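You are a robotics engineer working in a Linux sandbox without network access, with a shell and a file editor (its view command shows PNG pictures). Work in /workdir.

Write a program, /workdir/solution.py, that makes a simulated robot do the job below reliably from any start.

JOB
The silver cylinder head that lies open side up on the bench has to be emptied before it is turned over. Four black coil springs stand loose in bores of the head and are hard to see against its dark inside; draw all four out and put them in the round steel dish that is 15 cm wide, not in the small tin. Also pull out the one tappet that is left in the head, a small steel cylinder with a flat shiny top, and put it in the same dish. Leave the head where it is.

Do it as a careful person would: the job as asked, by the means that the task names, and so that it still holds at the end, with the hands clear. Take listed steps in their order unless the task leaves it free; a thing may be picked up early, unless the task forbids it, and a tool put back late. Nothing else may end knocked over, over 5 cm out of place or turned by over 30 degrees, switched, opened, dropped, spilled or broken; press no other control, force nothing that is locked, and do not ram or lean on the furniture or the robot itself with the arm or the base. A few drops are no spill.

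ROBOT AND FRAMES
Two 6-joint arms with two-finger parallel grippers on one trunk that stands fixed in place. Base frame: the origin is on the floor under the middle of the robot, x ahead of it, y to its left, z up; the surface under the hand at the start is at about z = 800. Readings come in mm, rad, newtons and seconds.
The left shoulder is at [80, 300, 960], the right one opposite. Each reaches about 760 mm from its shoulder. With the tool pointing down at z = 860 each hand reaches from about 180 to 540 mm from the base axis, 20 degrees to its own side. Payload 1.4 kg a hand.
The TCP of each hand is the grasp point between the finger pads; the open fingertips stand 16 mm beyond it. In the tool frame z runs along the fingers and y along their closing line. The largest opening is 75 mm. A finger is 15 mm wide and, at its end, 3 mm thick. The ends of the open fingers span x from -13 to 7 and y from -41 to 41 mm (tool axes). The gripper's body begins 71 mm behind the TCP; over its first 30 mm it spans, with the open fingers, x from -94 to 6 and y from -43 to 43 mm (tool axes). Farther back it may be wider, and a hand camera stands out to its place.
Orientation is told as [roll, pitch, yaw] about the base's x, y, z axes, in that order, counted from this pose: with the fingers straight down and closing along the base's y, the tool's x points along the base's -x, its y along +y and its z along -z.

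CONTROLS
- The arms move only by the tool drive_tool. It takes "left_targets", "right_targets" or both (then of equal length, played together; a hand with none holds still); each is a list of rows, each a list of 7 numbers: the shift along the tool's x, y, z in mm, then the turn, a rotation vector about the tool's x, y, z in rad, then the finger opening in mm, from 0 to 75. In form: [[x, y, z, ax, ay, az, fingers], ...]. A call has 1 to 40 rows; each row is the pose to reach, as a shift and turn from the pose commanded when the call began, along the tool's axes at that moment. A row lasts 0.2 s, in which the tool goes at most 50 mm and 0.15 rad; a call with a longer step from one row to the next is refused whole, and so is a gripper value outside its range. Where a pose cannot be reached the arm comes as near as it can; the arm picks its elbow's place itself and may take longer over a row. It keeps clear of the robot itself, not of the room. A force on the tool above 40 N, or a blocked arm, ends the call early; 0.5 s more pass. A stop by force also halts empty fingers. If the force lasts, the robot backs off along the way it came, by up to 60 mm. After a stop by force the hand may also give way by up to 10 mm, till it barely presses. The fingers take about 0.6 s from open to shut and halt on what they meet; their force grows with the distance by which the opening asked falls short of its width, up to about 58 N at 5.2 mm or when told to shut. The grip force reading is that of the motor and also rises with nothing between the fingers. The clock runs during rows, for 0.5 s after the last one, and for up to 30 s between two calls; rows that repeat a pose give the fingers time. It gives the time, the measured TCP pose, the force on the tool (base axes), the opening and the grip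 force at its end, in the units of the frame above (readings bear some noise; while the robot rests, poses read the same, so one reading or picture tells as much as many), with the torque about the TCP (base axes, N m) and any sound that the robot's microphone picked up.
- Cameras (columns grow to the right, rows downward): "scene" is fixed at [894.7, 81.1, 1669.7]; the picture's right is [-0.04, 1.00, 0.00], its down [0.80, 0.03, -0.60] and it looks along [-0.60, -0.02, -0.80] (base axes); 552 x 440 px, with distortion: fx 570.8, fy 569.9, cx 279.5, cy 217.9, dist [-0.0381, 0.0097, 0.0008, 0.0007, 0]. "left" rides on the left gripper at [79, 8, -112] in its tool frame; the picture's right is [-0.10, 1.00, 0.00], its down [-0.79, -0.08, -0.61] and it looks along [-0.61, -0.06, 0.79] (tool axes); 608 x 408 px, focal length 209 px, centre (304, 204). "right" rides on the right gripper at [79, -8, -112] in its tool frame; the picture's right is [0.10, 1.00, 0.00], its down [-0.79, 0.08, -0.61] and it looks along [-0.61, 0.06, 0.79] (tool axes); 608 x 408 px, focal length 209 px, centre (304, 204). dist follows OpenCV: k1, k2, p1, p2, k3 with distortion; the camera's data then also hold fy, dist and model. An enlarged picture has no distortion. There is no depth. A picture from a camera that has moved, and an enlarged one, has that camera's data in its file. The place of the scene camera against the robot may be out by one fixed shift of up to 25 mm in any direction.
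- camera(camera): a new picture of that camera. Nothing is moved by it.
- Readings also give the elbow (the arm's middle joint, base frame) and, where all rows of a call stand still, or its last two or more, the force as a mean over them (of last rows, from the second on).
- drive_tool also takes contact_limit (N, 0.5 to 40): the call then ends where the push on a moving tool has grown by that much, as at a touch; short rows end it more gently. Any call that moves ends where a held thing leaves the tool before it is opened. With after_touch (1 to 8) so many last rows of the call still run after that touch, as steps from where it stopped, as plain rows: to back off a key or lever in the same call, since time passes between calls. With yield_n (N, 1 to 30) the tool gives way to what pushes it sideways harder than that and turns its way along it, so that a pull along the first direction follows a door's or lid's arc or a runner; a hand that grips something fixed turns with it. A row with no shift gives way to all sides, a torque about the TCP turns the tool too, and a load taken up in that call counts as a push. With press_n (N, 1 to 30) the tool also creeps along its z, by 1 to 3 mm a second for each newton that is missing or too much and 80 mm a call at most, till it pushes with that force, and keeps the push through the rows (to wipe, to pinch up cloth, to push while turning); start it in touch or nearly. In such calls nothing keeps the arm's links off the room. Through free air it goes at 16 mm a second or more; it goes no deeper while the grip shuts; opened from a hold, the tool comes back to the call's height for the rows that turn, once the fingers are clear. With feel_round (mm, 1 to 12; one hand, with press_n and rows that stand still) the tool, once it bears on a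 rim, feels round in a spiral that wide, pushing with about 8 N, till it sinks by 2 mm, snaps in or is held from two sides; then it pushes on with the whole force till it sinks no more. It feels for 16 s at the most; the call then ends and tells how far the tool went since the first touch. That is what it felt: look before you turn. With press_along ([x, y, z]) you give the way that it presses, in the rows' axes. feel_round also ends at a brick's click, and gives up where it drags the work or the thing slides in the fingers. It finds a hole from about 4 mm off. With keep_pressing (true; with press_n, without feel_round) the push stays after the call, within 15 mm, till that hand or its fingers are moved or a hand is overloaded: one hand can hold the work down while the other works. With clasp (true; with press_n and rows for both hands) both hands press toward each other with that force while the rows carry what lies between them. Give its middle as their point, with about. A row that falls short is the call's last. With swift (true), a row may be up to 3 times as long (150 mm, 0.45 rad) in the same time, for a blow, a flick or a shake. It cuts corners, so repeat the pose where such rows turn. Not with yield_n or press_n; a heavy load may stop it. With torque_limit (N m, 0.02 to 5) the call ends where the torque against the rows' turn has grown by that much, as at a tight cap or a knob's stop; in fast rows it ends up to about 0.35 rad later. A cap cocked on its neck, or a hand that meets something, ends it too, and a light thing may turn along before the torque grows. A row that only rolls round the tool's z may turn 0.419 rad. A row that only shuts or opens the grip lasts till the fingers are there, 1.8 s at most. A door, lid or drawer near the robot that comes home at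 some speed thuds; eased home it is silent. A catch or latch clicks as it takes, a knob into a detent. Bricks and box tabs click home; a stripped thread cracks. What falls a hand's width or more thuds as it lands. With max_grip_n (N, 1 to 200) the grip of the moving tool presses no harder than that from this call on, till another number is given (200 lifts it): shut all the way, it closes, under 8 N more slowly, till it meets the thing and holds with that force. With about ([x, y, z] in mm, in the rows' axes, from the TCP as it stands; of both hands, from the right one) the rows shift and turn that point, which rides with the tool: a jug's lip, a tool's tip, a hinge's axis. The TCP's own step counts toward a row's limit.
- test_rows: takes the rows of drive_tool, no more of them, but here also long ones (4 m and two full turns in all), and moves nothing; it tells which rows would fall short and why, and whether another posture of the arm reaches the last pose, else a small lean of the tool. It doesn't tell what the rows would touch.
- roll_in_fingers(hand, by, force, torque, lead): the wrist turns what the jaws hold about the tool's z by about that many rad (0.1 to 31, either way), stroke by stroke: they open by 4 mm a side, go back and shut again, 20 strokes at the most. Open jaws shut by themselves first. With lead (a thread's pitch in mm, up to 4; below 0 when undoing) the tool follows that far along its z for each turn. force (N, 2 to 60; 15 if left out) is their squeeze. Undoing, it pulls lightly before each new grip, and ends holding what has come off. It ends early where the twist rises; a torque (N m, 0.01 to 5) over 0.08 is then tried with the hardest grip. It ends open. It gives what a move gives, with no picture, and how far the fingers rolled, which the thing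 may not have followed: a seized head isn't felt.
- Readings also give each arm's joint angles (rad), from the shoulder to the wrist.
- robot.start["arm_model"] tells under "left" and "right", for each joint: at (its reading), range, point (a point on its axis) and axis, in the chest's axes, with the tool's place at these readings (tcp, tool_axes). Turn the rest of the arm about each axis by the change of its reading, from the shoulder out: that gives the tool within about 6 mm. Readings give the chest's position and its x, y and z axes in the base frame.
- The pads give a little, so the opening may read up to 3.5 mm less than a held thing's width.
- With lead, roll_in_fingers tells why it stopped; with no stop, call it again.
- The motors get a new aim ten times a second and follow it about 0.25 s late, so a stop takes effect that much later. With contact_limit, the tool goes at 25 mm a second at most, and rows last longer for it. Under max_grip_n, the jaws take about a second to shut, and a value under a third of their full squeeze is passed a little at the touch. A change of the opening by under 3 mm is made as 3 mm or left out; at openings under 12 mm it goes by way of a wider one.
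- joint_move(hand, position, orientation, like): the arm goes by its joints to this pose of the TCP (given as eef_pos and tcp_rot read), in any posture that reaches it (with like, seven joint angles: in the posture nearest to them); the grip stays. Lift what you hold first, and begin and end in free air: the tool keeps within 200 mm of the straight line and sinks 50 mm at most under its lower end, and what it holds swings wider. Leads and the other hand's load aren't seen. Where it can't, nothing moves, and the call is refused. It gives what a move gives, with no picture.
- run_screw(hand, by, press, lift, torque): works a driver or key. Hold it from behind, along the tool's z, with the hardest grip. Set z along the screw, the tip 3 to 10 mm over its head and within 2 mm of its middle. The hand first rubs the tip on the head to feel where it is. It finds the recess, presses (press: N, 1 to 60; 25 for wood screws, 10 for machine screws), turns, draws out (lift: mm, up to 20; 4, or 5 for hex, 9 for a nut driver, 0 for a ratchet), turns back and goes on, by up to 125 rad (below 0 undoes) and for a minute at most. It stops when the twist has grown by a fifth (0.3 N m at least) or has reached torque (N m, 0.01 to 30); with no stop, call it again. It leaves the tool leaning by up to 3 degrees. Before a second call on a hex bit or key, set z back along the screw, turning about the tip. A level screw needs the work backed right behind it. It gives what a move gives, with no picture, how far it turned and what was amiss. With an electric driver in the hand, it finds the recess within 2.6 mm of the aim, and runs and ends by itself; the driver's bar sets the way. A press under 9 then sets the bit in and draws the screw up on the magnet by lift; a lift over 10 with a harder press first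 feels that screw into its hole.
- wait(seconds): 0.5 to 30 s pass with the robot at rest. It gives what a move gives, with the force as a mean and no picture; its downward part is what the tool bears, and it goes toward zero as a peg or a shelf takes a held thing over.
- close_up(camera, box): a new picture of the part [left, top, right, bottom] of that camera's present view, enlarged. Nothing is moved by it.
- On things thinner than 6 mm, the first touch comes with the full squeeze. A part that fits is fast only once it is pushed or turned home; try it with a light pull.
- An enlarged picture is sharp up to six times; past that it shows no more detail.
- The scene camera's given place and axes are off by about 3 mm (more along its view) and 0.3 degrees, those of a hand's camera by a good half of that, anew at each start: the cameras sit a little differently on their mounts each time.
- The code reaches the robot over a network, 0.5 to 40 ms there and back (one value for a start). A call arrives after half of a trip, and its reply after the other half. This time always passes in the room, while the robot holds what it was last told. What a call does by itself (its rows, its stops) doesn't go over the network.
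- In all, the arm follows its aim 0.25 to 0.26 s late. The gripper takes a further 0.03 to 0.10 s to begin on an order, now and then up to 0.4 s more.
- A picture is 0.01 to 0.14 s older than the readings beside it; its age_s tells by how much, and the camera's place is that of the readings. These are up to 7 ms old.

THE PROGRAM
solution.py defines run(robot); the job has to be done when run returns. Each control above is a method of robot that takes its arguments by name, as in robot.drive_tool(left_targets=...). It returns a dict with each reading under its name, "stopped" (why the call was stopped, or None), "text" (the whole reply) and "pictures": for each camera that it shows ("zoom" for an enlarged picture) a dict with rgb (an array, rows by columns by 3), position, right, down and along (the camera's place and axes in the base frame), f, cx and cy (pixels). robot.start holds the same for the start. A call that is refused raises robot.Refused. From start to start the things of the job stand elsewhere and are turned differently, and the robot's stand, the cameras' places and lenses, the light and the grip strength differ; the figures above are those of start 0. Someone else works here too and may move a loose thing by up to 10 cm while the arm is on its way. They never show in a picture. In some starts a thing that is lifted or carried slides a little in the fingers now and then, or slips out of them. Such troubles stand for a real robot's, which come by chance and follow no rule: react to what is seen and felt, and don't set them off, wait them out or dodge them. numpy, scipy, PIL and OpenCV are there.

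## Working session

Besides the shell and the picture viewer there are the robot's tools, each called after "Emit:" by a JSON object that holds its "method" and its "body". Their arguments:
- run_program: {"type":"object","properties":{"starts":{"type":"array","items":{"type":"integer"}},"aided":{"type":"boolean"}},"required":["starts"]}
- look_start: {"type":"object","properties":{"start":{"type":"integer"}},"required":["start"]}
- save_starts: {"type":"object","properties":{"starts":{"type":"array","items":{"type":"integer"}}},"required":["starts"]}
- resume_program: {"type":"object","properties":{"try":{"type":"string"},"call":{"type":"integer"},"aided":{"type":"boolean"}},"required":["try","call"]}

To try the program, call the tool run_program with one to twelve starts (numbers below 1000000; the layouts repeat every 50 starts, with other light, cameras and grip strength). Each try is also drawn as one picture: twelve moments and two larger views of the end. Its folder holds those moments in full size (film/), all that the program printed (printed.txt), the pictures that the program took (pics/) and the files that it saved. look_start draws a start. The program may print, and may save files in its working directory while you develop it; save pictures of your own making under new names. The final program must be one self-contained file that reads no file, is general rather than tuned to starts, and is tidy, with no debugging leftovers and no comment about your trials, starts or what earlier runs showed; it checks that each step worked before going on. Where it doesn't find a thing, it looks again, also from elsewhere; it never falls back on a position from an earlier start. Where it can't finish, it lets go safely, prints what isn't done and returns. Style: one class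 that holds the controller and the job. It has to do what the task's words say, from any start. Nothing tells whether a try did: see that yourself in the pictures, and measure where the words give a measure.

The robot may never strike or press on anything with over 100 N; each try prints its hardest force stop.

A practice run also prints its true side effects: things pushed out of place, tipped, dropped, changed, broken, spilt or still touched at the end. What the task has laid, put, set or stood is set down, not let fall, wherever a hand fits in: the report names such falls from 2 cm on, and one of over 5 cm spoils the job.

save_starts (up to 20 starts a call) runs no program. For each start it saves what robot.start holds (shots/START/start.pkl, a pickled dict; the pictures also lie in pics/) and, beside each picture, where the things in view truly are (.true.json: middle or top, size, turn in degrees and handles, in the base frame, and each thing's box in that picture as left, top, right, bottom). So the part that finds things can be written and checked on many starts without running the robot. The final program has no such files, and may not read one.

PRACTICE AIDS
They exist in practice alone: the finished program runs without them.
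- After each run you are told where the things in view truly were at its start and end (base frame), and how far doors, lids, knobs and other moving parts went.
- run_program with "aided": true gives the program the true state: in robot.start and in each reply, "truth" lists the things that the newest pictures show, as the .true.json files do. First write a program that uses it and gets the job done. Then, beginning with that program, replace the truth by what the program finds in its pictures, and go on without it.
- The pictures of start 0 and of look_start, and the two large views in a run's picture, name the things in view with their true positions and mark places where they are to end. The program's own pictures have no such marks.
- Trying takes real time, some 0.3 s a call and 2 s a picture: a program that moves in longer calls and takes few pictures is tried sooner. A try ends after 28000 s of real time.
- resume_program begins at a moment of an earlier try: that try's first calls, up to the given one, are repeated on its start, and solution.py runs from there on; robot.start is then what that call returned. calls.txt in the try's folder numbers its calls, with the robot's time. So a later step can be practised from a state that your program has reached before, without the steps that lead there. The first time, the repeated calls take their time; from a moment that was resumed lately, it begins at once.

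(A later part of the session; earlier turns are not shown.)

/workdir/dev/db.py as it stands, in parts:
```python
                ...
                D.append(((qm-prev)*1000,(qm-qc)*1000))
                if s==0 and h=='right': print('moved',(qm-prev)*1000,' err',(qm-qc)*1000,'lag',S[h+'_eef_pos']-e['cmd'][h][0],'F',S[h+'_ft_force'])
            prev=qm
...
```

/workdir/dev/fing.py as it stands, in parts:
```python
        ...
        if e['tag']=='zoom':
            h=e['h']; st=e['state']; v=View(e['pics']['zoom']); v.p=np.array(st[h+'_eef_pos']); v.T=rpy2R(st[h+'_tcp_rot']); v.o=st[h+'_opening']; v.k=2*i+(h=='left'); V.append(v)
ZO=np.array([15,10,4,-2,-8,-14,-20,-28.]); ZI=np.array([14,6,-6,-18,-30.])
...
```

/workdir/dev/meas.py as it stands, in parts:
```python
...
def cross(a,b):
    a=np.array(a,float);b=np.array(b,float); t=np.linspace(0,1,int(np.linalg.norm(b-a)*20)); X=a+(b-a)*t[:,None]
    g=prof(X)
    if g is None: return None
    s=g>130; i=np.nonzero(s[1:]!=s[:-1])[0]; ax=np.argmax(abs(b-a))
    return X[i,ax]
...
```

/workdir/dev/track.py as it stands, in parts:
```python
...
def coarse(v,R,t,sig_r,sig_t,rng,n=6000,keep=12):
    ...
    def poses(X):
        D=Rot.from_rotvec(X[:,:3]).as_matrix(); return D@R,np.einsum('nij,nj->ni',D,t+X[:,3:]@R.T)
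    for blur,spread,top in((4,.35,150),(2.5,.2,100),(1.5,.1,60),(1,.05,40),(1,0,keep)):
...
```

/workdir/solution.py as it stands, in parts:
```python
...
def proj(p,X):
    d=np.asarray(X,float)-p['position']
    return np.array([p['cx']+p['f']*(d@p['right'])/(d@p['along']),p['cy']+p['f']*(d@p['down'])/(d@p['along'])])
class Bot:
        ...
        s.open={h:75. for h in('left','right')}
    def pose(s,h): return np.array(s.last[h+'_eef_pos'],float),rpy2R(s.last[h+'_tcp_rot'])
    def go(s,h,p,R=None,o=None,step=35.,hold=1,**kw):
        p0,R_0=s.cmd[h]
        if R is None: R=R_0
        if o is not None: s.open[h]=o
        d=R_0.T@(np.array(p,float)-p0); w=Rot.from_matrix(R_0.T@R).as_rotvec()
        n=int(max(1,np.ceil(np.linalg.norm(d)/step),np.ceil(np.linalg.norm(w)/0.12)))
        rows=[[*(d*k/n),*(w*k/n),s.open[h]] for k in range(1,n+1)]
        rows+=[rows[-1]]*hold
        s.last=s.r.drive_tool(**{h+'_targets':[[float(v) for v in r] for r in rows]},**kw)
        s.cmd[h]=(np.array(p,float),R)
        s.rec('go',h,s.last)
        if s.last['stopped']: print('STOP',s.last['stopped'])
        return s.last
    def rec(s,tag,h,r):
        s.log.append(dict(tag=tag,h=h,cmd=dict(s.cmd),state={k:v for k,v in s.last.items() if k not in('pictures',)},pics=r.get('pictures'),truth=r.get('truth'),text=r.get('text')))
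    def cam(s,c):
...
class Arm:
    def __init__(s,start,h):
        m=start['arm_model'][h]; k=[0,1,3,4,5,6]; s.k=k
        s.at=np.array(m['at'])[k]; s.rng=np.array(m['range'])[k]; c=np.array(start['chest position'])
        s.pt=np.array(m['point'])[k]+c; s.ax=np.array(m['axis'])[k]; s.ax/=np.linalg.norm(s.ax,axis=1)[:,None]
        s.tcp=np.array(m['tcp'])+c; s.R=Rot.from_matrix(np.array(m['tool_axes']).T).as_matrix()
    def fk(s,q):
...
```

View /workdir/dev/v.png

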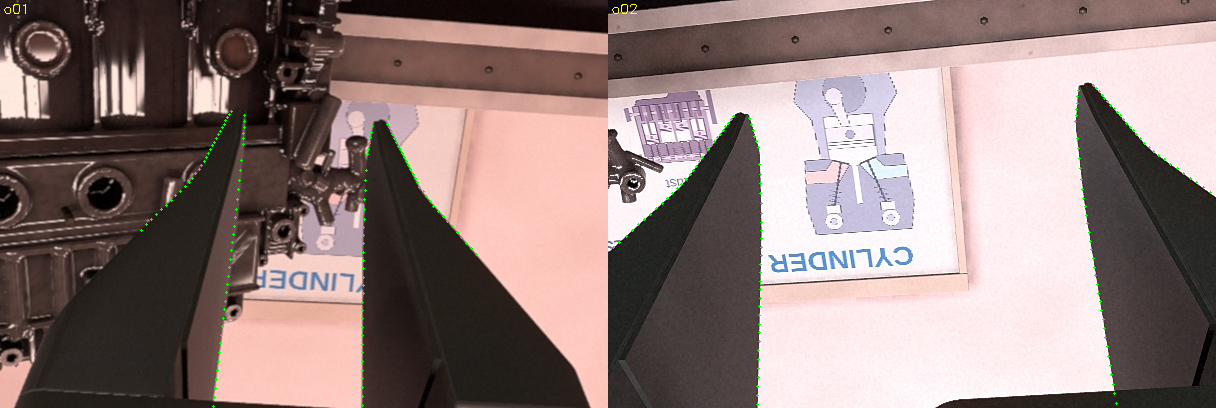

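```bash
cd /workdir; cat > dev/core.py <<'E'
from types import SimpleNamespace

import cv2
import numpy as np
from scipy.spatial.transform import Rotation

UP = np.array([0., 0., 1.])
TOOL_DOWN = np.diag([-1., 1., -1.])
BENCH_Z = 800.

# The head's own frame: z = 0 is its gasket face, y runs along the first row of bores.
HEAD_HEIGHT = 130.
SADDLES = (-175.1, -87.55, 0., 87.55, 177.1)
ROWS = (0., 97.6)
BORES = [np.array([x, y + d, 0.]) for x in ROWS for y in SADDLES[:4] for d in (26.3, 61.3)]
BORE_FLOOR = -35.
SPRING = SimpleNamespace(name="spring", radius=11.2, length=43., depth=14., opening=32.)
TAPPET = SimpleNamespace(name="tappet", radius=14., length=24., depth=9.5, opening=36.)
FINGERTIP = np.array([6.5, 0., 16.])


def unit(v):
    return v / (np.linalg.norm(v, axis=-1, keepdims=True) + 1e-12)


def turn(vector):
    return cv2.Rodrigues(np.asarray(vector, float))[0]


def turn_vector(matrix):
    return Rotation.from_matrix(matrix).as_rotvec()


def attitude(azimuth, tilt):
    """Tool axes with a level closing line and the fingers leaning out from straight down."""
    return turn(azimuth * UP) @ turn([0., -tilt, 0.]) @ TOOL_DOWN


# ---------------------------------------------------------------- pictures

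def make_view(picture):
    axes = np.array([picture["right"], picture["down"], picture["along"]]).T
    rgb = np.asarray(picture["rgb"])
    grey = cv2.GaussianBlur(rgb.astype(np.float32).mean(2), (0, 0), 0.5)
    free = np.zeros(grey.shape, np.uint8)
    free[2:-2, 2:-2] = 1
    return SimpleNamespace(rgb=rgb, grey=grey, free=free, f=picture["f"],
                           centre=np.array([picture["cx"], picture["cy"]]) - 0.5,
                           size=np.array(grey.shape[::-1]),
                           position=np.array(picture["position"], float),
                           axes=Rotation.from_matrix(axes).as_matrix())


def pixels(view, in_camera):
    return in_camera[..., :2] / np.maximum(in_camera[..., 2:], 1.) * view.f + view.centre


def project(view, points):
    return pixels(view, (points - view.position) @ view.axes)


def sample(image, at, border=0.):
    flat = np.ascontiguousarray(at.reshape(-1, at.shape[-2], 2), np.float32)
    values = cv2.remap(image, flat, None, cv2.INTER_LINEAR, borderValue=border)
    return values.reshape(at.shape[:-1] + image.shape[2:])


def hand_hulls(opening):
    """Corner points of the two fingers and of the gripper's body, in tool axes."""
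    finger = np.array([[6.5, 0, 16], [-6, 0, 16], [6.5, 3, 16], [-6, 3, 16], [6.5, 0, -60],
                       [6.5, 25, -55], [-70, 25, -55], [-70, 0, -60]]) + [0, opening / 2, 0]
    body = np.array([[x, y, z] for x in (-94, 8) for y in (-62, 62) for z in (-56, -80)], float)
    return finger, finger * [1, -1, 1], body


def hide_hand(view, position, axes, opening, margin=0.04):
    for hull in hand_hulls(opening):
        at = np.clip(project(view, position + hull @ axes.T), -5000, 5000)
        outline = cv2.convexHull(at.astype(np.int32))
        cv2.fillConvexPoly(view.free, outline, 0)
        cv2.polylines(view.free, [outline], True, 0, max(1, int(view.f * margin)))


def find_edges(view, at, normal, reach, signed):
    """Offset and strength of the best edge along each normal; signed: bright to dark only."""
    steps = np.arange(-reach - 1, reach + 1.01, 0.25)
    line = at[:, None] + normal[:, None] * steps[:, None]
    if signed:
        profile = sample(view.grey, line)
        step = profile[:, :-8] - profile[:, 8:]
    else:
        profile = sample(view.rgb, line).astype(np.float32)
        step = np.abs(profile[:, :-8] - profile[:, 8:]).mean(2)
    steps, row = steps[4:-4], np.arange(len(at))
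    best = np.clip(np.argmax(step * (1 - 0.4 * (steps / reach) ** 2), 1), 1, len(steps) - 2)
    for _ in range(2):
        climb = 1 * (step[row, best + 1] > step[row, best]) - (step[row, best - 1] > step[row, best])
        best = np.clip(best + climb, 1, len(steps) - 2)
    before, peak, after = (step[row, best + k] for k in (-1, 0, 1))
    shift = np.clip((before - after) / np.minimum(2 * (before - 2 * peak + after), -1e-3), -1, 1)
    return steps[best] + 0.25 * shift, peak


def fit_outline(view, outline, guess, spread, reaches, signed=True, contrast=(15, 50)):
    """Fit the parameters of outline(x) -> (points, tangents, outward) in camera axes to edges.

    Returns the parameters, the summed weight of the edges that agree, and their share."""
    x, spread, bloom = np.array(guess, float), np.array(spread, float), 0.
    for reach in reaches:
        points, tangent, outward = outline(x)
        at = pixels(view, points)
        normal = unit((pixels(view, points + 0.5 * tangent) - at)[:, ::-1] * [1, -1])
        across = ((pixels(view, points + outward) - at) * normal).sum(1)
        normal *= np.sign(across)[:, None]
        seen = (points[:, 2] > 30) & (sample(view.free, at[None])[0] > 0)
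        if seen.sum() < 12:
            return x, 0., 0.
        at, normal = at[seen], normal[seen]
        offset, strength = find_edges(view, at, normal, reach, signed)
        worth = np.clip((strength - contrast[0]) / contrast[1], 0, 1)
        worth *= np.clip(2.3 * np.abs(across[seen]), 0.2, 1)
        slopes = [((pixels(view, outline(x + d)[0][seen]) - at) * normal).sum(1) * 100
                  for d in np.diag(spread / 100)]
        slopes = np.column_stack(slopes + [np.full(len(at), 0.3 * signed)])
        pull = np.r_[(x - guess) / spread, 0.]
        change = np.r_[np.zeros(len(x)), bloom]
        for _ in range(5):
            weight = worth / (1 + ((offset - slopes @ change) / (0.35 * reach)) ** 2) ** 2
            weighted = slopes.T * weight
            change = np.linalg.solve(weighted @ slopes + np.eye(len(pull)), weighted @ offset - pull)
        x, bloom = x + change[:-1] * spread, change[-1]
    return x, weight.sum(), weight.mean()


# ---------------------------------------------------------------- the head

def head_edges():
    """Points on the edges of the bright gasket face and saddles, with the way to the dark side."""
    edges = []

    def line(start, end, dark, spacing):
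        start, end = np.array(start, float), np.array(end, float)
        count = max(1, int(np.linalg.norm(end - start) / spacing))
        edges.extend((start + (end - start) * (k + 0.5) / count, dark) for k in range(count))

    def hole(x, y):
        for angle in np.arange(8) * np.pi / 4:
            out = np.array([np.cos(angle), np.sin(angle)])
            edges.append(([x, y] + 3.1 * out, -out))

    for y in SADDLES:
        for row in ROWS:
            for side in (-1, 1):
                hole(row + side * 18.85, y)
                line((row + side * 24.5, y - 6), (row + side * 24.5, y + 6), (side, 0), 3)
                for face in (-1, 1):
                    line((row + side * 14, y + face * 6.8), (row + side * 24, y + face * 6.8), (0, face), 3)
    for y in SADDLES[1:4] + (187.1,):
        hole(-42, y)
        hole(149.4, y)
    wall = [(-33.2, 6), (-33.2, 21), (-37.8, 38), (-37.8, 49.5), (-33.2, 66), (-33.2, 81.5)]
    for y in SADDLES[:4]:
        for (x0, y0), (x1, y1) in zip(wall, wall[1:]):
            line((x0, y + y0), (x1, y + y1), unit(np.array([y1 - y0, x0 - x1])), 6)
        line((141.65, y + 6), (141.65, y + 81), (-1, 0), 7)
    line((-25, 189.2), (135, 189.2), (0, -1), 7)
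    line((20, -184.9), (78, -184.9), (0, 1), 7)
    points, dark = (np.pad(np.array(column, float), ((0, 0), (0, 1))) for column in zip(*edges))
    return points, np.cross(UP, dark), dark


def head_patches():
    """Points of the head's top that are bright (weight above 0) or dark (below 0)."""
    rim = [(x, y) for x in (-38.5, 146) for y in np.arange(-180, 190, 9)]
    rim += [(x, y) for y in (-190, 194) for x in np.arange(-30, 141, 9)]
    posts = [(row + x, y + d) for y in SADDLES for row in ROWS for x in (-22, -15, 15, 22) for d in (-4, 4)]
    dark = [(x, y + d) for y in SADDLES[:4] for d in np.arange(18, 72, 10.5)
            for x in (-25, -12, 22, 35, 48, 61, 74, 122, 132)]
    dark += [(x, y) for y in SADDLES for x in (36, 48, 60)]
    weights = np.repeat([1., 1.2, -1.], [len(rim), len(posts), len(dark)])
    return np.pad(np.array(rim + posts + dark, float), ((0, 0), (0, 1))), weights


HEAD_EDGES = head_edges()
HEAD_PATCHES = head_patches()


def whiteness(view):
    least = view.rgb.min(2).astype(np.float32)
    white = np.clip((least - 45) / max(0.7 * np.percentile(least, 98) - 45, 20), 0, 1).astype(np.float32)
    white[view.free == 0] = 0.3
    return white


def head_guesses(view, axes, origin, spread):
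    """The most head-like poses (in camera axes) round a prior one, by a narrowing random search."""
    points, weights = HEAD_PATCHES
    in_camera = points @ axes.T + origin
    at = pixels(view, in_camera)
    near = (in_camera[:, 2] > 30) & (at > -40).all(1) & (at < view.size + 40).all(1)
    points, weights = points[near].astype(np.float32), weights[near]
    if min((weights > 0).sum(), (weights < 0).sum()) < 20:
        return []
    weights = weights / np.where(weights > 0, weights[weights > 0].sum(), -weights[weights < 0].sum())
    white, random = whiteness(view), np.random.default_rng(0)
    changes = random.normal(size=(6000, 6)) * spread
    for blur, scatter, keep in ((4, .35, 150), (2.5, .2, 100), (1.5, .1, 60), (1, .05, 40), (1, 0, 8)):
        turns = Rotation.from_rotvec(changes[:, :3]).as_matrix()
        all_axes = turns @ axes
        origins = np.einsum("nij,nj->ni", turns, origin + changes[:, 3:] @ axes.T)
        at = pixels(view, points @ all_axes.transpose(0, 2, 1).astype(np.float32)
                    + origins[:, None].astype(np.float32))
        score = sample(cv2.GaussianBlur(white, (0, 0), blur), at, 0.3) @ weights
        best = np.argsort(0.002 * ((changes / spread) ** 2).sum(1) - score)[:keep]
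        children = np.repeat(changes[best], 3000 // keep, 0)
        changes = np.vstack([changes[best], children + random.normal(size=children.shape) * spread * scatter])
    return list(zip(all_axes[best], origins[best]))


def refine_head(view, axes, origin, reaches=(7, 5, 3.5, 2.5, 2, 2)):
    points, tangent, dark = (part @ axes.T for part in HEAD_EDGES)

    def outline(x):
        turned = turn(x[:3]).T
        return (points + origin) @ turned + x[3:], tangent @ turned, dark @ turned

    x, support, share = fit_outline(view, outline, np.zeros(6), [0.1] * 3 + [15] * 3, reaches)
    return SimpleNamespace(axes=turn(x[:3]) @ axes, origin=turn(x[:3]) @ origin + x[3:],
                           support=support, share=share)


def locate_head(view, axes, origin, angle_spread, place_spread):
    """The head's pose in camera axes, starting from a prior pose in the base frame."""
    prior = view.axes.T @ axes, view.axes.T @ (origin - view.position)
    guesses = [prior] + head_guesses(view, *prior, np.repeat([angle_spread, place_spread], 3))
    best = max((refine_head(view, *guess) for guess in guesses), key=lambda fit: fit.support)
    return refine_head(view, best.axes, best.origin, (2.5, 2, 2, 1.5, 1.5))


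def finger_outline(opening):
    """The outline of the fingers' ends as their own camera sees it, with the way into the fingers."""
    outer = np.array([[6.5, 3.0, 15], [6.5, 3.9, 10], [6.5, 5.0, 4], [6.5, 6.0, -2], [6.5, 7.0, -8],
                      [6.5, 8.9, -14], [6.5, 11.5, -20], [6.5, 14.8, -28]])
    end = np.array([[6.5, 0.4, 16], [6.5, 2.2, 16]])
    tip = np.array([[5.5, -0.1, 16], [-3.5, -0.1, 16]])
    inner = np.array([[-6.5, 0, 14], [-15.9, 0.3, 6], [-26.2, 0.8, -6], [-35.8, 1.3, -18], [-45.5, 1.8, -30]])
    parts = []
    for corners, inward, count in ((outer, (0, -1, 0), 4), (end, (0, 0, -1), 3),
                                   (tip, (0, 1, 0), 6), (inner, (0, 1, 0), 6)):
        for a, b in zip(corners, corners[1:]):
            parts += [(a + (b - a) * (k + 0.5) / count + [0, opening / 2, 0], unit(b - a), inward)
                      for k in range(count)]
    one = np.array(parts, float)
    return np.vstack([one, one * [1, -1, 1]]).transpose(1, 0, 2)


class HeadEmptier:
    def __init__(self, robot):
        self.robot = robot
        self.state = robot.start
        self.arms = {hand: self.make_arm(hand) for hand in ("left", "right")}
        self.head_axes = self.head_origin = None

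    # ------------------------------------------------------------ kinematics

    def make_arm(self, hand):
        model, joints = self.state["arm_model"][hand], [0, 1, 3, 4, 5, 6]
        chest = np.array(self.state["chest position"])
        return SimpleNamespace(
            at=np.array(model["at"])[joints], limits=np.array(model["range"])[joints],
            points=np.array(model["point"])[joints] + chest, axes=unit(np.array(model["axis"])[joints]),
            tcp=np.array(model["tcp"]) + chest,
            tool=Rotation.from_matrix(np.array(model["tool_axes"]).T).as_matrix(),
            command=self.reading(hand), opening=75., mount=np.zeros(3),
            shift=np.zeros(3), twist=np.eye(3))

    def forward(self, hand, angles):
        arm = self.arms[hand]
        rotation, offset, axes, points = np.eye(3), np.zeros(3), [], []
        for axis, point, angle in zip(arm.axes, arm.points, angles - arm.at):
            axes.append(rotation @ axis)
            points.append(rotation @ point + offset)
            joint = turn(axis * angle)
            offset = offset + rotation @ (point - joint @ point)
            rotation = rotation @ joint
        tcp = rotation @ arm.tcp + offset
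        return tcp, rotation @ arm.tool, np.vstack([np.cross(axes, tcp - points).T, np.transpose(axes)])

    def inverse(self, hand, position, axes, angles=None):
        angles = self.arms[hand].at if angles is None else angles
        scale = np.repeat([1., 200.], 3)
        for _ in range(40):
            tcp, tool, slopes = self.forward(hand, angles)
            error = np.r_[position - tcp, turn_vector(axes @ tool.T)] * scale
            if np.linalg.norm(error) < 0.1:
                return angles
            slopes = slopes * scale[:, None]
            step = np.linalg.solve(slopes.T @ slopes + 25 * np.eye(6), slopes.T @ error)
            angles = angles + step * min(1, 0.4 / np.abs(step).max())
            angles[2] = max(angles[2], 0.3)
        return None

    def reaches(self, hand, position, axes, margin=0.08):
        angles = self.inverse(hand, position, axes)
        if angles is None:
            return False
        low, high = self.arms[hand].limits.T
        return min((angles - low).min(), (high - angles).min(), angles[2] - 0.5) > margin

    def bearing(self, hand, point):
        offset = point - self.arms[hand].points[0]
        return np.arctan2(offset[1], offset[0])

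    def least_tilt(self, hand, points, azimuth, lowest):
        for tilt in np.arange(lowest, 1.4, 0.04):
            if all(self.reaches(hand, point, attitude(azimuth, tilt), 0.15) for point in points):
                return tilt
        return None

    # ------------------------------------------------------------ motion

    def reading(self, hand):
        axes = Rotation.from_euler("xyz", self.state[hand + "_tcp_rot"]).as_matrix() @ TOOL_DOWN
        return np.array(self.state[hand + "_eef_pos"], float), axes

    def pose(self, hand):
        """Where the tool truly is: the reading, corrected by what its camera last saw."""
        arm, (position, axes) = self.arms[hand], self.reading(hand)
        return position + arm.shift, arm.twist @ axes

    def play(self, hand, path, **options):
        """Command a list of poses; tells whether all of it ran."""
        arm = self.arms[hand]
        for first in range(0, len(path), 40):
            part, (origin, frame) = path[first:first + 40], arm.command
            rows = [[*map(float, np.r_[(position - origin) @ frame, turn_vector(frame.T @ axes)]), arm.opening]
                    for position, axes in part]
            self.state = self.robot.drive_tool(**{hand + "_targets": rows}, **options)
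            if self.state["stopped"] or "out of reach" in self.state["text"]:
                arm.command = self.reading(hand)
                return False
            arm.command = part[-1]
        return True

    def command(self, hand, position, axes, pace=25., **options):
        """Lead the command to a pose: along a straight line, or by the joints where that is out of reach."""
        origin, frame = self.arms[hand].command
        swing = turn_vector(axes @ frame.T)
        length = max(np.linalg.norm(position - origin) / pace, np.linalg.norm(swing) / (0.004 * pace))
        count = int(np.ceil(1.3 * length + 1e-6))
        shares = np.arange(1, count + 1) / count
        shares -= 0.3 * np.sin(2 * np.pi * shares) / (2 * np.pi)
        path = [(origin + (position - origin) * s, turn(swing * s) @ frame) for s in shares]
        if count > 4 and not all(self.reaches(hand, *pose, 0.) for pose in path[1:-1:2]):
            start, end = self.inverse(hand, origin, frame), self.inverse(hand, position, axes)
            if start is not None and end is not None:
                path = [self.forward(hand, start + (end - start) * s)[:2]
                        for s in np.linspace(0, 1, 2 * count + 1)[1:]]
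        return self.play(hand, path, **options)

    def move(self, hand, position, axes, pace=25., **options):
        arm = self.arms[hand]
        return self.command(hand, position - arm.shift, arm.twist.T @ axes, pace, **options)

    def nudge(self, hand, offset, swing=np.zeros(3), pace=12., **options):
        position, axes = self.arms[hand].command
        return self.command(hand, position + offset, turn(swing) @ axes, pace, **options)

    def settle(self, hand, position, axes, tolerance=1., tries=6):
        """Correct the command until the soft joints have truly brought the tool to the pose."""
        for _ in range(tries):
            now, frame = self.pose(hand)
            error, swing = position - now, turn_vector(axes @ frame.T)
            if np.linalg.norm(error) < tolerance and np.linalg.norm(swing) < 0.03:
                return True
            if not self.nudge(hand, error, swing * (np.linalg.norm(swing) > 0.02)):
                break
        return np.linalg.norm(position - self.pose(hand)[0]) < tolerance

    def set_fingers(self, hand, opening):
        arm = self.arms[hand]
        arm.opening = float(opening)
        self.play(hand, [arm.command] * 2)
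        return self.state[hand + "_opening"]

    # ------------------------------------------------------------ looking

    def look(self, camera, box=None):
        if box is None:
            view = make_view(self.robot.camera(camera=camera)["pictures"][camera])
        else:
            view = make_view(self.robot.close_up(camera=camera, box=[int(v) for v in box])["pictures"]["zoom"])
        if camera in self.arms:
            arm, (position, axes) = self.arms[camera], self.reading(camera)
            view.in_tool = (view.position - position) @ axes + arm.mount, axes.T @ view.axes
            position, axes = self.pose(camera)
            view.position, view.axes = position + axes @ view.in_tool[0], axes @ view.in_tool[1]
        return view

    def calibrate_camera(self, hand):
        """Find where the camera sits on its mount, from the outline of the fingers against the room."""
        arm = self.arms[hand]
        side = np.sign(arm.tcp[1])
        for tilt, azimuth in ((1.55, 0.), (1.8, -0.3), (1.3, 0.3)):
            self.move(hand, np.array([430., side * 260., 1100.]), attitude(side * azimuth, tilt), 33.)
            view = self.look(hand, (204, 140, 404, 274))
            points, tangent, inward = finger_outline(self.state[hand + "_opening"])
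            place, axes = view.in_tool

            def outline(x):
                return (points - place - x) @ axes, tangent @ axes, inward @ axes

            offset, _, share = fit_outline(view, outline, np.zeros(3), [4.] * 3, (24, 16, 10, 6, 4, 3, 2.5))
            self.note("mount", hand, offset, share)
            if share > 0.6:
                arm.mount = offset
                return

    def sight_head(self, hand, angle_spread=0.015, place_spread=3.):
        """Correct the hand's readings by where its camera sees the head."""
        view = self.look(hand)
        hide_hand(view, *self.pose(hand), self.state[hand + "_opening"])
        fit = locate_head(view, self.head_axes, self.head_origin, angle_spread, place_spread)
        if fit.support < 40 or fit.share < 0.22:
            self.note("head lost", fit.support, fit.share)
            return None
        view.axes = self.head_axes @ fit.axes.T
        view.position = self.head_origin - view.axes @ fit.origin
        arm, (position, axes) = self.arms[hand], self.reading(hand)
        tool = view.axes @ view.in_tool[1].T
        arm.shift, arm.twist = view.position - tool @ view.in_tool[0] - position, tool @ axes.T
        self.note("head", hand, fit.support, fit.share, arm.shift, np.degrees(turn_vector(arm.twist)))
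        return view

    def note(self, *values):
        pass

    # ------------------------------------------------------------ the job

    def grasp_pose(self, part, top, azimuth):
        """The tool's pose with the lowest corner of its fingers at the part's depth below top."""
        corner = top - part.depth * UP - 1.5 * np.array([np.cos(azimuth), np.sin(azimuth), 0.])
        tilt = self.least_tilt("right", [corner + 15 * UP, corner + 62 * UP], azimuth, 0.45)
        axes = attitude(azimuth, tilt)
        return corner - axes @ FINGERTIP, axes, tilt

    def draw_out(self, part, bore, azimuth):
        hand = "right"
        top = self.head_origin + self.head_axes @ (bore + (BORE_FLOOR + part.length) * UP)
        position, axes, tilt = self.grasp_pose(part, top, azimuth)
        self.note("grasp", position, np.degrees([azimuth, tilt]))
        rise = self.head_origin[2] + 8 - top[2] + part.depth
        self.arms[hand].opening = part.opening
        self.move(hand, position + (rise + 35) * UP - 25 * axes[:, 2] * [1, 1, 0], axes)
        self.sight_head(hand)
        hover = position + (rise + 6) * UP
        self.move(hand, hover + 4 * UP, axes, 12.)
        for _ in range(3):
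            self.settle(hand, hover, axes, 1.2)
            self.sight_head(hand)
            self.note("hover", self.pose(hand)[0] - hover)
            if np.linalg.norm(self.pose(hand)[0] - hover) < 1.5:
                break
        self.nudge(hand, position + 3 * UP - self.pose(hand)[0], pace=6.)
        self.note("down", self.pose(hand)[0] - position, self.state[hand + "_ft_force"])
        self.settle(hand, position, axes, 1.2, 4)
        self.sight_head(hand)
        self.note("at", self.pose(hand)[0] - position, self.state[hand + "_ft_force"])
        width = self.set_fingers(hand, 0)
        self.note("grip", width, self.state[hand + "_finger_force"], self.pose(hand)[0] - position)
        self.nudge(hand, 55 * UP, pace=8.)
        self.note("lifted", self.state[hand + "_opening"], self.pose(hand)[0] - position, self.state[hand + "_ft_force"])
        return tilt

    def run(self):
        pass


def run(robot):
    HeadEmptier(robot).run()
E
cat > dev/wrap.py <<'E'


# ---- development wrapper
import pickle, traceback
class Spy:
    def __init__(s, robot):
        s.robot = robot; s.start = robot.start; s.Refused = robot.Refused; s.log = []; s.n = 0; s.lines = []
    def __getattr__(s, name):
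        def call(**kw):
            r = getattr(s.robot, name)(**kw); s.n += 1
            pics = r.get('pictures') or {}
            keep = {}
            for c, p in pics.items():
                if name in ('camera', 'close_up'):
                    keep[c] = {k: v for k, v in p.items()}
            s.log.append(dict(n=s.n, call=name, kw=kw, reply={k: v for k, v in r.items() if k != 'pictures'}, pics=keep))
            if r.get('stopped'): s.lines.append(f'{s.n} STOP {r["stopped"]}')
            for l in r['text'].split('\n'):
                if l and not l.startswith(('left_', 'right_', 'chest', 't:', 'taken', 'left joints allow', 'right joints allow')) and name != 'close_up': s.lines.append(f'{s.n} TEXT {l[:200]}')
            return r
        return call
def fmt(v):
    if isinstance(v, (np.ndarray, list, tuple)):
        try: return np.array2string(np.asarray(v, float), precision=2 if np.abs(np.asarray(v, float)).max() < 2 else 1, suppress_small=True, max_line_width=200)
        except Exception: return str(v)
    return f'{v:.2f}' if isinstance(v, (float, np.floating)) else str(v)
def dev_run(robot, body):
    spy = Spy(robot); job = HeadEmptier(spy); spy.views = []
    job.note = lambda *v: spy.lines.append(f'{spy.n} t={job.state["t"]} ' + ' '.join(map(fmt, v)))
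    look = job.look
    def logged(*a, **k):
        v = look(*a, **k)
        spy.log[-1]['job'] = dict(arms={h: dict(vars(m)) for h, m in job.arms.items()}, state={k: x for k, x in job.state.items() if k != 'pictures'}, head=(job.head_axes, job.head_origin))
        return v
    job.look = logged
    try: body(job)
    except Exception: spy.lines.append(traceback.format_exc()); print(traceback.format_exc()[-600:])
    finally:
        open('notes.txt', 'w').write('\n'.join(spy.lines) + '\n'); pickle.dump(spy.log, open('log.pkl', 'wb'))
def true_things(job, name):
    return [np.array(t['centre']) for t in job.robot.start['truth'] if name in t['name'] and 'centre' in t]
E
cat > dev/exp.py <<'E'
def body(j):
    j.head_origin=true_things(j,'tappet')[0]+[0.7,-148.7,23]; j.head_axes=np.eye(3)
    for h in('right','left'):
        j.nudge(h,np.array([-20,0,130.]),pace=33.); j.calibrate_camera(h)
    p=j.head_origin+[-60,20,130]; az=j.bearing('right',p)
    j.move('right',p,attitude(az,j.least_tilt('right',[p],az,0.3)))
    j.sight_head('right',0.05,10.)
    for part,k,azf in[(SPRING,6,lambda a:a),(TAPPET,7,lambda a:max(a,0.95))]:
        az=azf(j.bearing('right',j.head_origin+BORES[k]))
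        tilt=j.draw_out(part,BORES[k],az)
        j.look('right')
        M=np.array([520.,0,1070]); G=attitude(0.75,1.0)
        a=G@np.array([np.sin(tilt),0,np.cos(tilt)])
        z=-G[:,1]; z=unit(z-a*(z@a)); Lx=np.column_stack([a,np.cross(z,a),z])
        j.note('reach',j.reaches('right',M,G),j.reaches('left',M+a*35-z*50,Lx))
        j.move('left',M+a*35-z*50,Lx,33.)
        j.look('left',(204,100,404,234))
        j.nudge('right',np.array([-20,0,40.]),swing=np.zeros(3)) if False else None
        j.move('right',M-[30,40,0],G); j.move('right',M,G)
        j.look('left',(204,100,404,234)); j.look('left'); j.look('right'); j.look('scene')
        j.note('held',j.state['right_opening'])
        p=j.head_origin+BORES[k]+[0,0,20]
        q=j.head_origin+BORES[8+k]*[0,1,0]+[0,0,60]; az=j.bearing('right',q)
        # put it back
        top=j.head_origin+BORES[k]+(BORE_FLOOR+part.length)*UP
        if part is SPRING:
            top=j.head_origin+BORES[2]+8*UP
            pos,ax,_=j.grasp_pose(part,top,j.bearing('right',top)); ax=attitude(j.bearing('right',top),tilt)
            j.move('right',pos+60*UP,ax); j.sight_head('right'); j.settle('right',pos+45*UP,ax); j.nudge('right',-42*UP); j.set_fingers('right',34); j.nudge('right',60*UP)
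def run(robot): dev_run(robot,body)
E
cat > dev/mk.sh <<'E'
cd /workdir; cat dev/core.py dev/wrap.py ${1:-dev/exp.py} > solution.py; python3 -m py_compile solution.py
E
sh dev/mk.sh
```

```text
(no output)
```

Emit:
{"method": "run_program", "body": {"starts": [0,6,9], "aided": true}}

```text
start 0: the program ran to its end; ended at 83 s after 90 calls; force stops 0; side effects: none; picture: runs/008_start0/film.png
truly, at the start (base frame, mm): valve spring middle [533.0, -146.0, 916.0], turned -90.0 degrees; spring dish top [497.0, 301.0, 814.0], turned 178.0 degrees; valve spring middle [533.0, -92.0, 916.0], turned -90.0 degrees; valve spring middle [533.0, -58.0, 916.0], turned -90.0 degrees; valve spring middle [533.0, -6.0, 916.0], turned -90.0 degrees; number one tappet middle [532.0, 29.0, 907.0], turned -90.0 degrees; spring dish middle [497.0, 301.0, 821.0], turned 178.0 degrees; twin-cam cylinder head middle [538.0, -120.0, 880.0], turned -90.0 degrees
truly, at the end (base frame, mm): valve spring middle [533.0, -146.0, 916.0], turned -90.0 degrees; spring dish top [497.0, 301.0, 814.0], turned 178.0 degrees; valve spring middle [533.0, -92.0, 916.0], turned -90.0 degrees; valve spring middle [533.0, -58.0, 916.0], turned -90.0 degrees; valve spring middle [558.0, -181.0, 927.0], turned -102.0 degrees; number one tappet middle [532.0, 29.0, 907.0], turned -90.0 degrees; twin-cam cylinder head middle [538.0, -120.0, 880.0], turned -90.0 degrees; spring dish middle [497.0, 301.0, 821.0], turned 178.0 degrees
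truly, parts that move: flywheel turns from 0 (shut) to 360 (open) degrees: -0 at the start, -0 to -0 on the way, -0 at the end

start 6: the program ran to its end; ended at 82 s after 87 calls; force stops 0; side effects: tappet is still touched; picture: runs/008_start6/film.png
truly, at the start (base frame, mm): valve spring middle [583.0, -146.0, 916.0], turned -90.0 degrees; spring dish top [702.0, 303.0, 814.0], turned -22.0 degrees; valve spring middle [583.0, -92.0, 916.0], turned -90.0 degrees; valve spring middle [583.0, -58.0, 916.0], turned -90.0 degrees; valve spring middle [583.0, -6.0, 916.0], turned -90.0 degrees; number one tappet middle [582.0, 29.0, 907.0], turned -90.0 degrees; twin-cam cylinder head middle [588.0, -120.0, 880.0], turned -90.0 degrees; spring dish middle [702.0, 303.0, 821.0], turned -22.0 degrees
truly, at the end (base frame, mm): valve spring middle [583.0, -146.0, 916.0], turned -90.0 degrees; spring dish top [702.0, 303.0, 814.0], turned -22.0 degrees; valve spring middle [583.0, -92.0, 916.0], turned -90.0 degrees; valve spring middle [583.0, -58.0, 916.0], turned -90.0 degrees; valve spring middle [574.0, -185.0, 918.0], turned -127.0 degrees; number one tappet middle [525.0, 4.0, 1053.0], turned -101.0 degrees; twin-cam cylinder head middle [588.0, -120.0, 880.0], turned -90.0 degrees; spring dish middle [702.0, 303.0, 821.0], turned -22.0 degrees
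truly, parts that move: flywheel turns from 0 (shut) to 360 (open) degrees: -0 at the start, -0 to -0 on the way, -0 at the end

start 9: the program ran to its end; ended at 68 s after 63 calls; force stops 0; side effects: tappet is still touched; picture: runs/008_start9/film.png
truly, at the start (base frame, mm): valve spring middle [533.0, -296.0, 916.0], turned -90.0 degrees; spring dish top [652.0, 179.0, 814.0], turned -64.0 degrees; valve spring middle [533.0, -242.0, 916.0], turned -90.0 degrees; valve spring middle [533.0, -208.0, 916.0], turned -90.0 degrees; valve spring middle [533.0, -156.0, 916.0], turned -90.0 degrees; number one tappet middle [532.0, -121.0, 907.0], turned -90.0 degrees; twin-cam cylinder head middle [538.0, -270.0, 880.0], turned -90.0 degrees; spring dish middle [652.0, 179.0, 821.0], turned -64.0 degrees; cotton rag middle [801.0, 457.0, 817.0], its own corners [[872.0, 560.0, 801.0], [893.0, 417.0, 801.0], [813.0, 492.0, 847.0], [665.0, 562.0, 801.0]], 23% lying open
truly, at the end (base frame, mm): valve spring middle [533.0, -296.0, 916.0], turned -90.0 degrees; spring dish top [652.0, 179.0, 814.0], turned -64.0 degrees; valve spring middle [533.0, -242.0, 916.0], turned -90.0 degrees; valve spring middle [533.0, -208.0, 916.0], turned -90.0 degrees; valve spring middle [525.0, -335.0, 919.0], turned -101.0 degrees; number one tappet middle [529.0, 6.0, 1050.0], turned -96.0 degrees; spring dish middle [652.0, 179.0, 821.0], turned -64.0 degrees; twin-cam cylinder head middle [538.0, -270.0, 880.0], turned -90.0 degrees
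truly, parts that move: flywheel turns from 0 (shut) to 360 (open) degrees: -0 at the start, -0 to -0 on the way, -0 at the end
```

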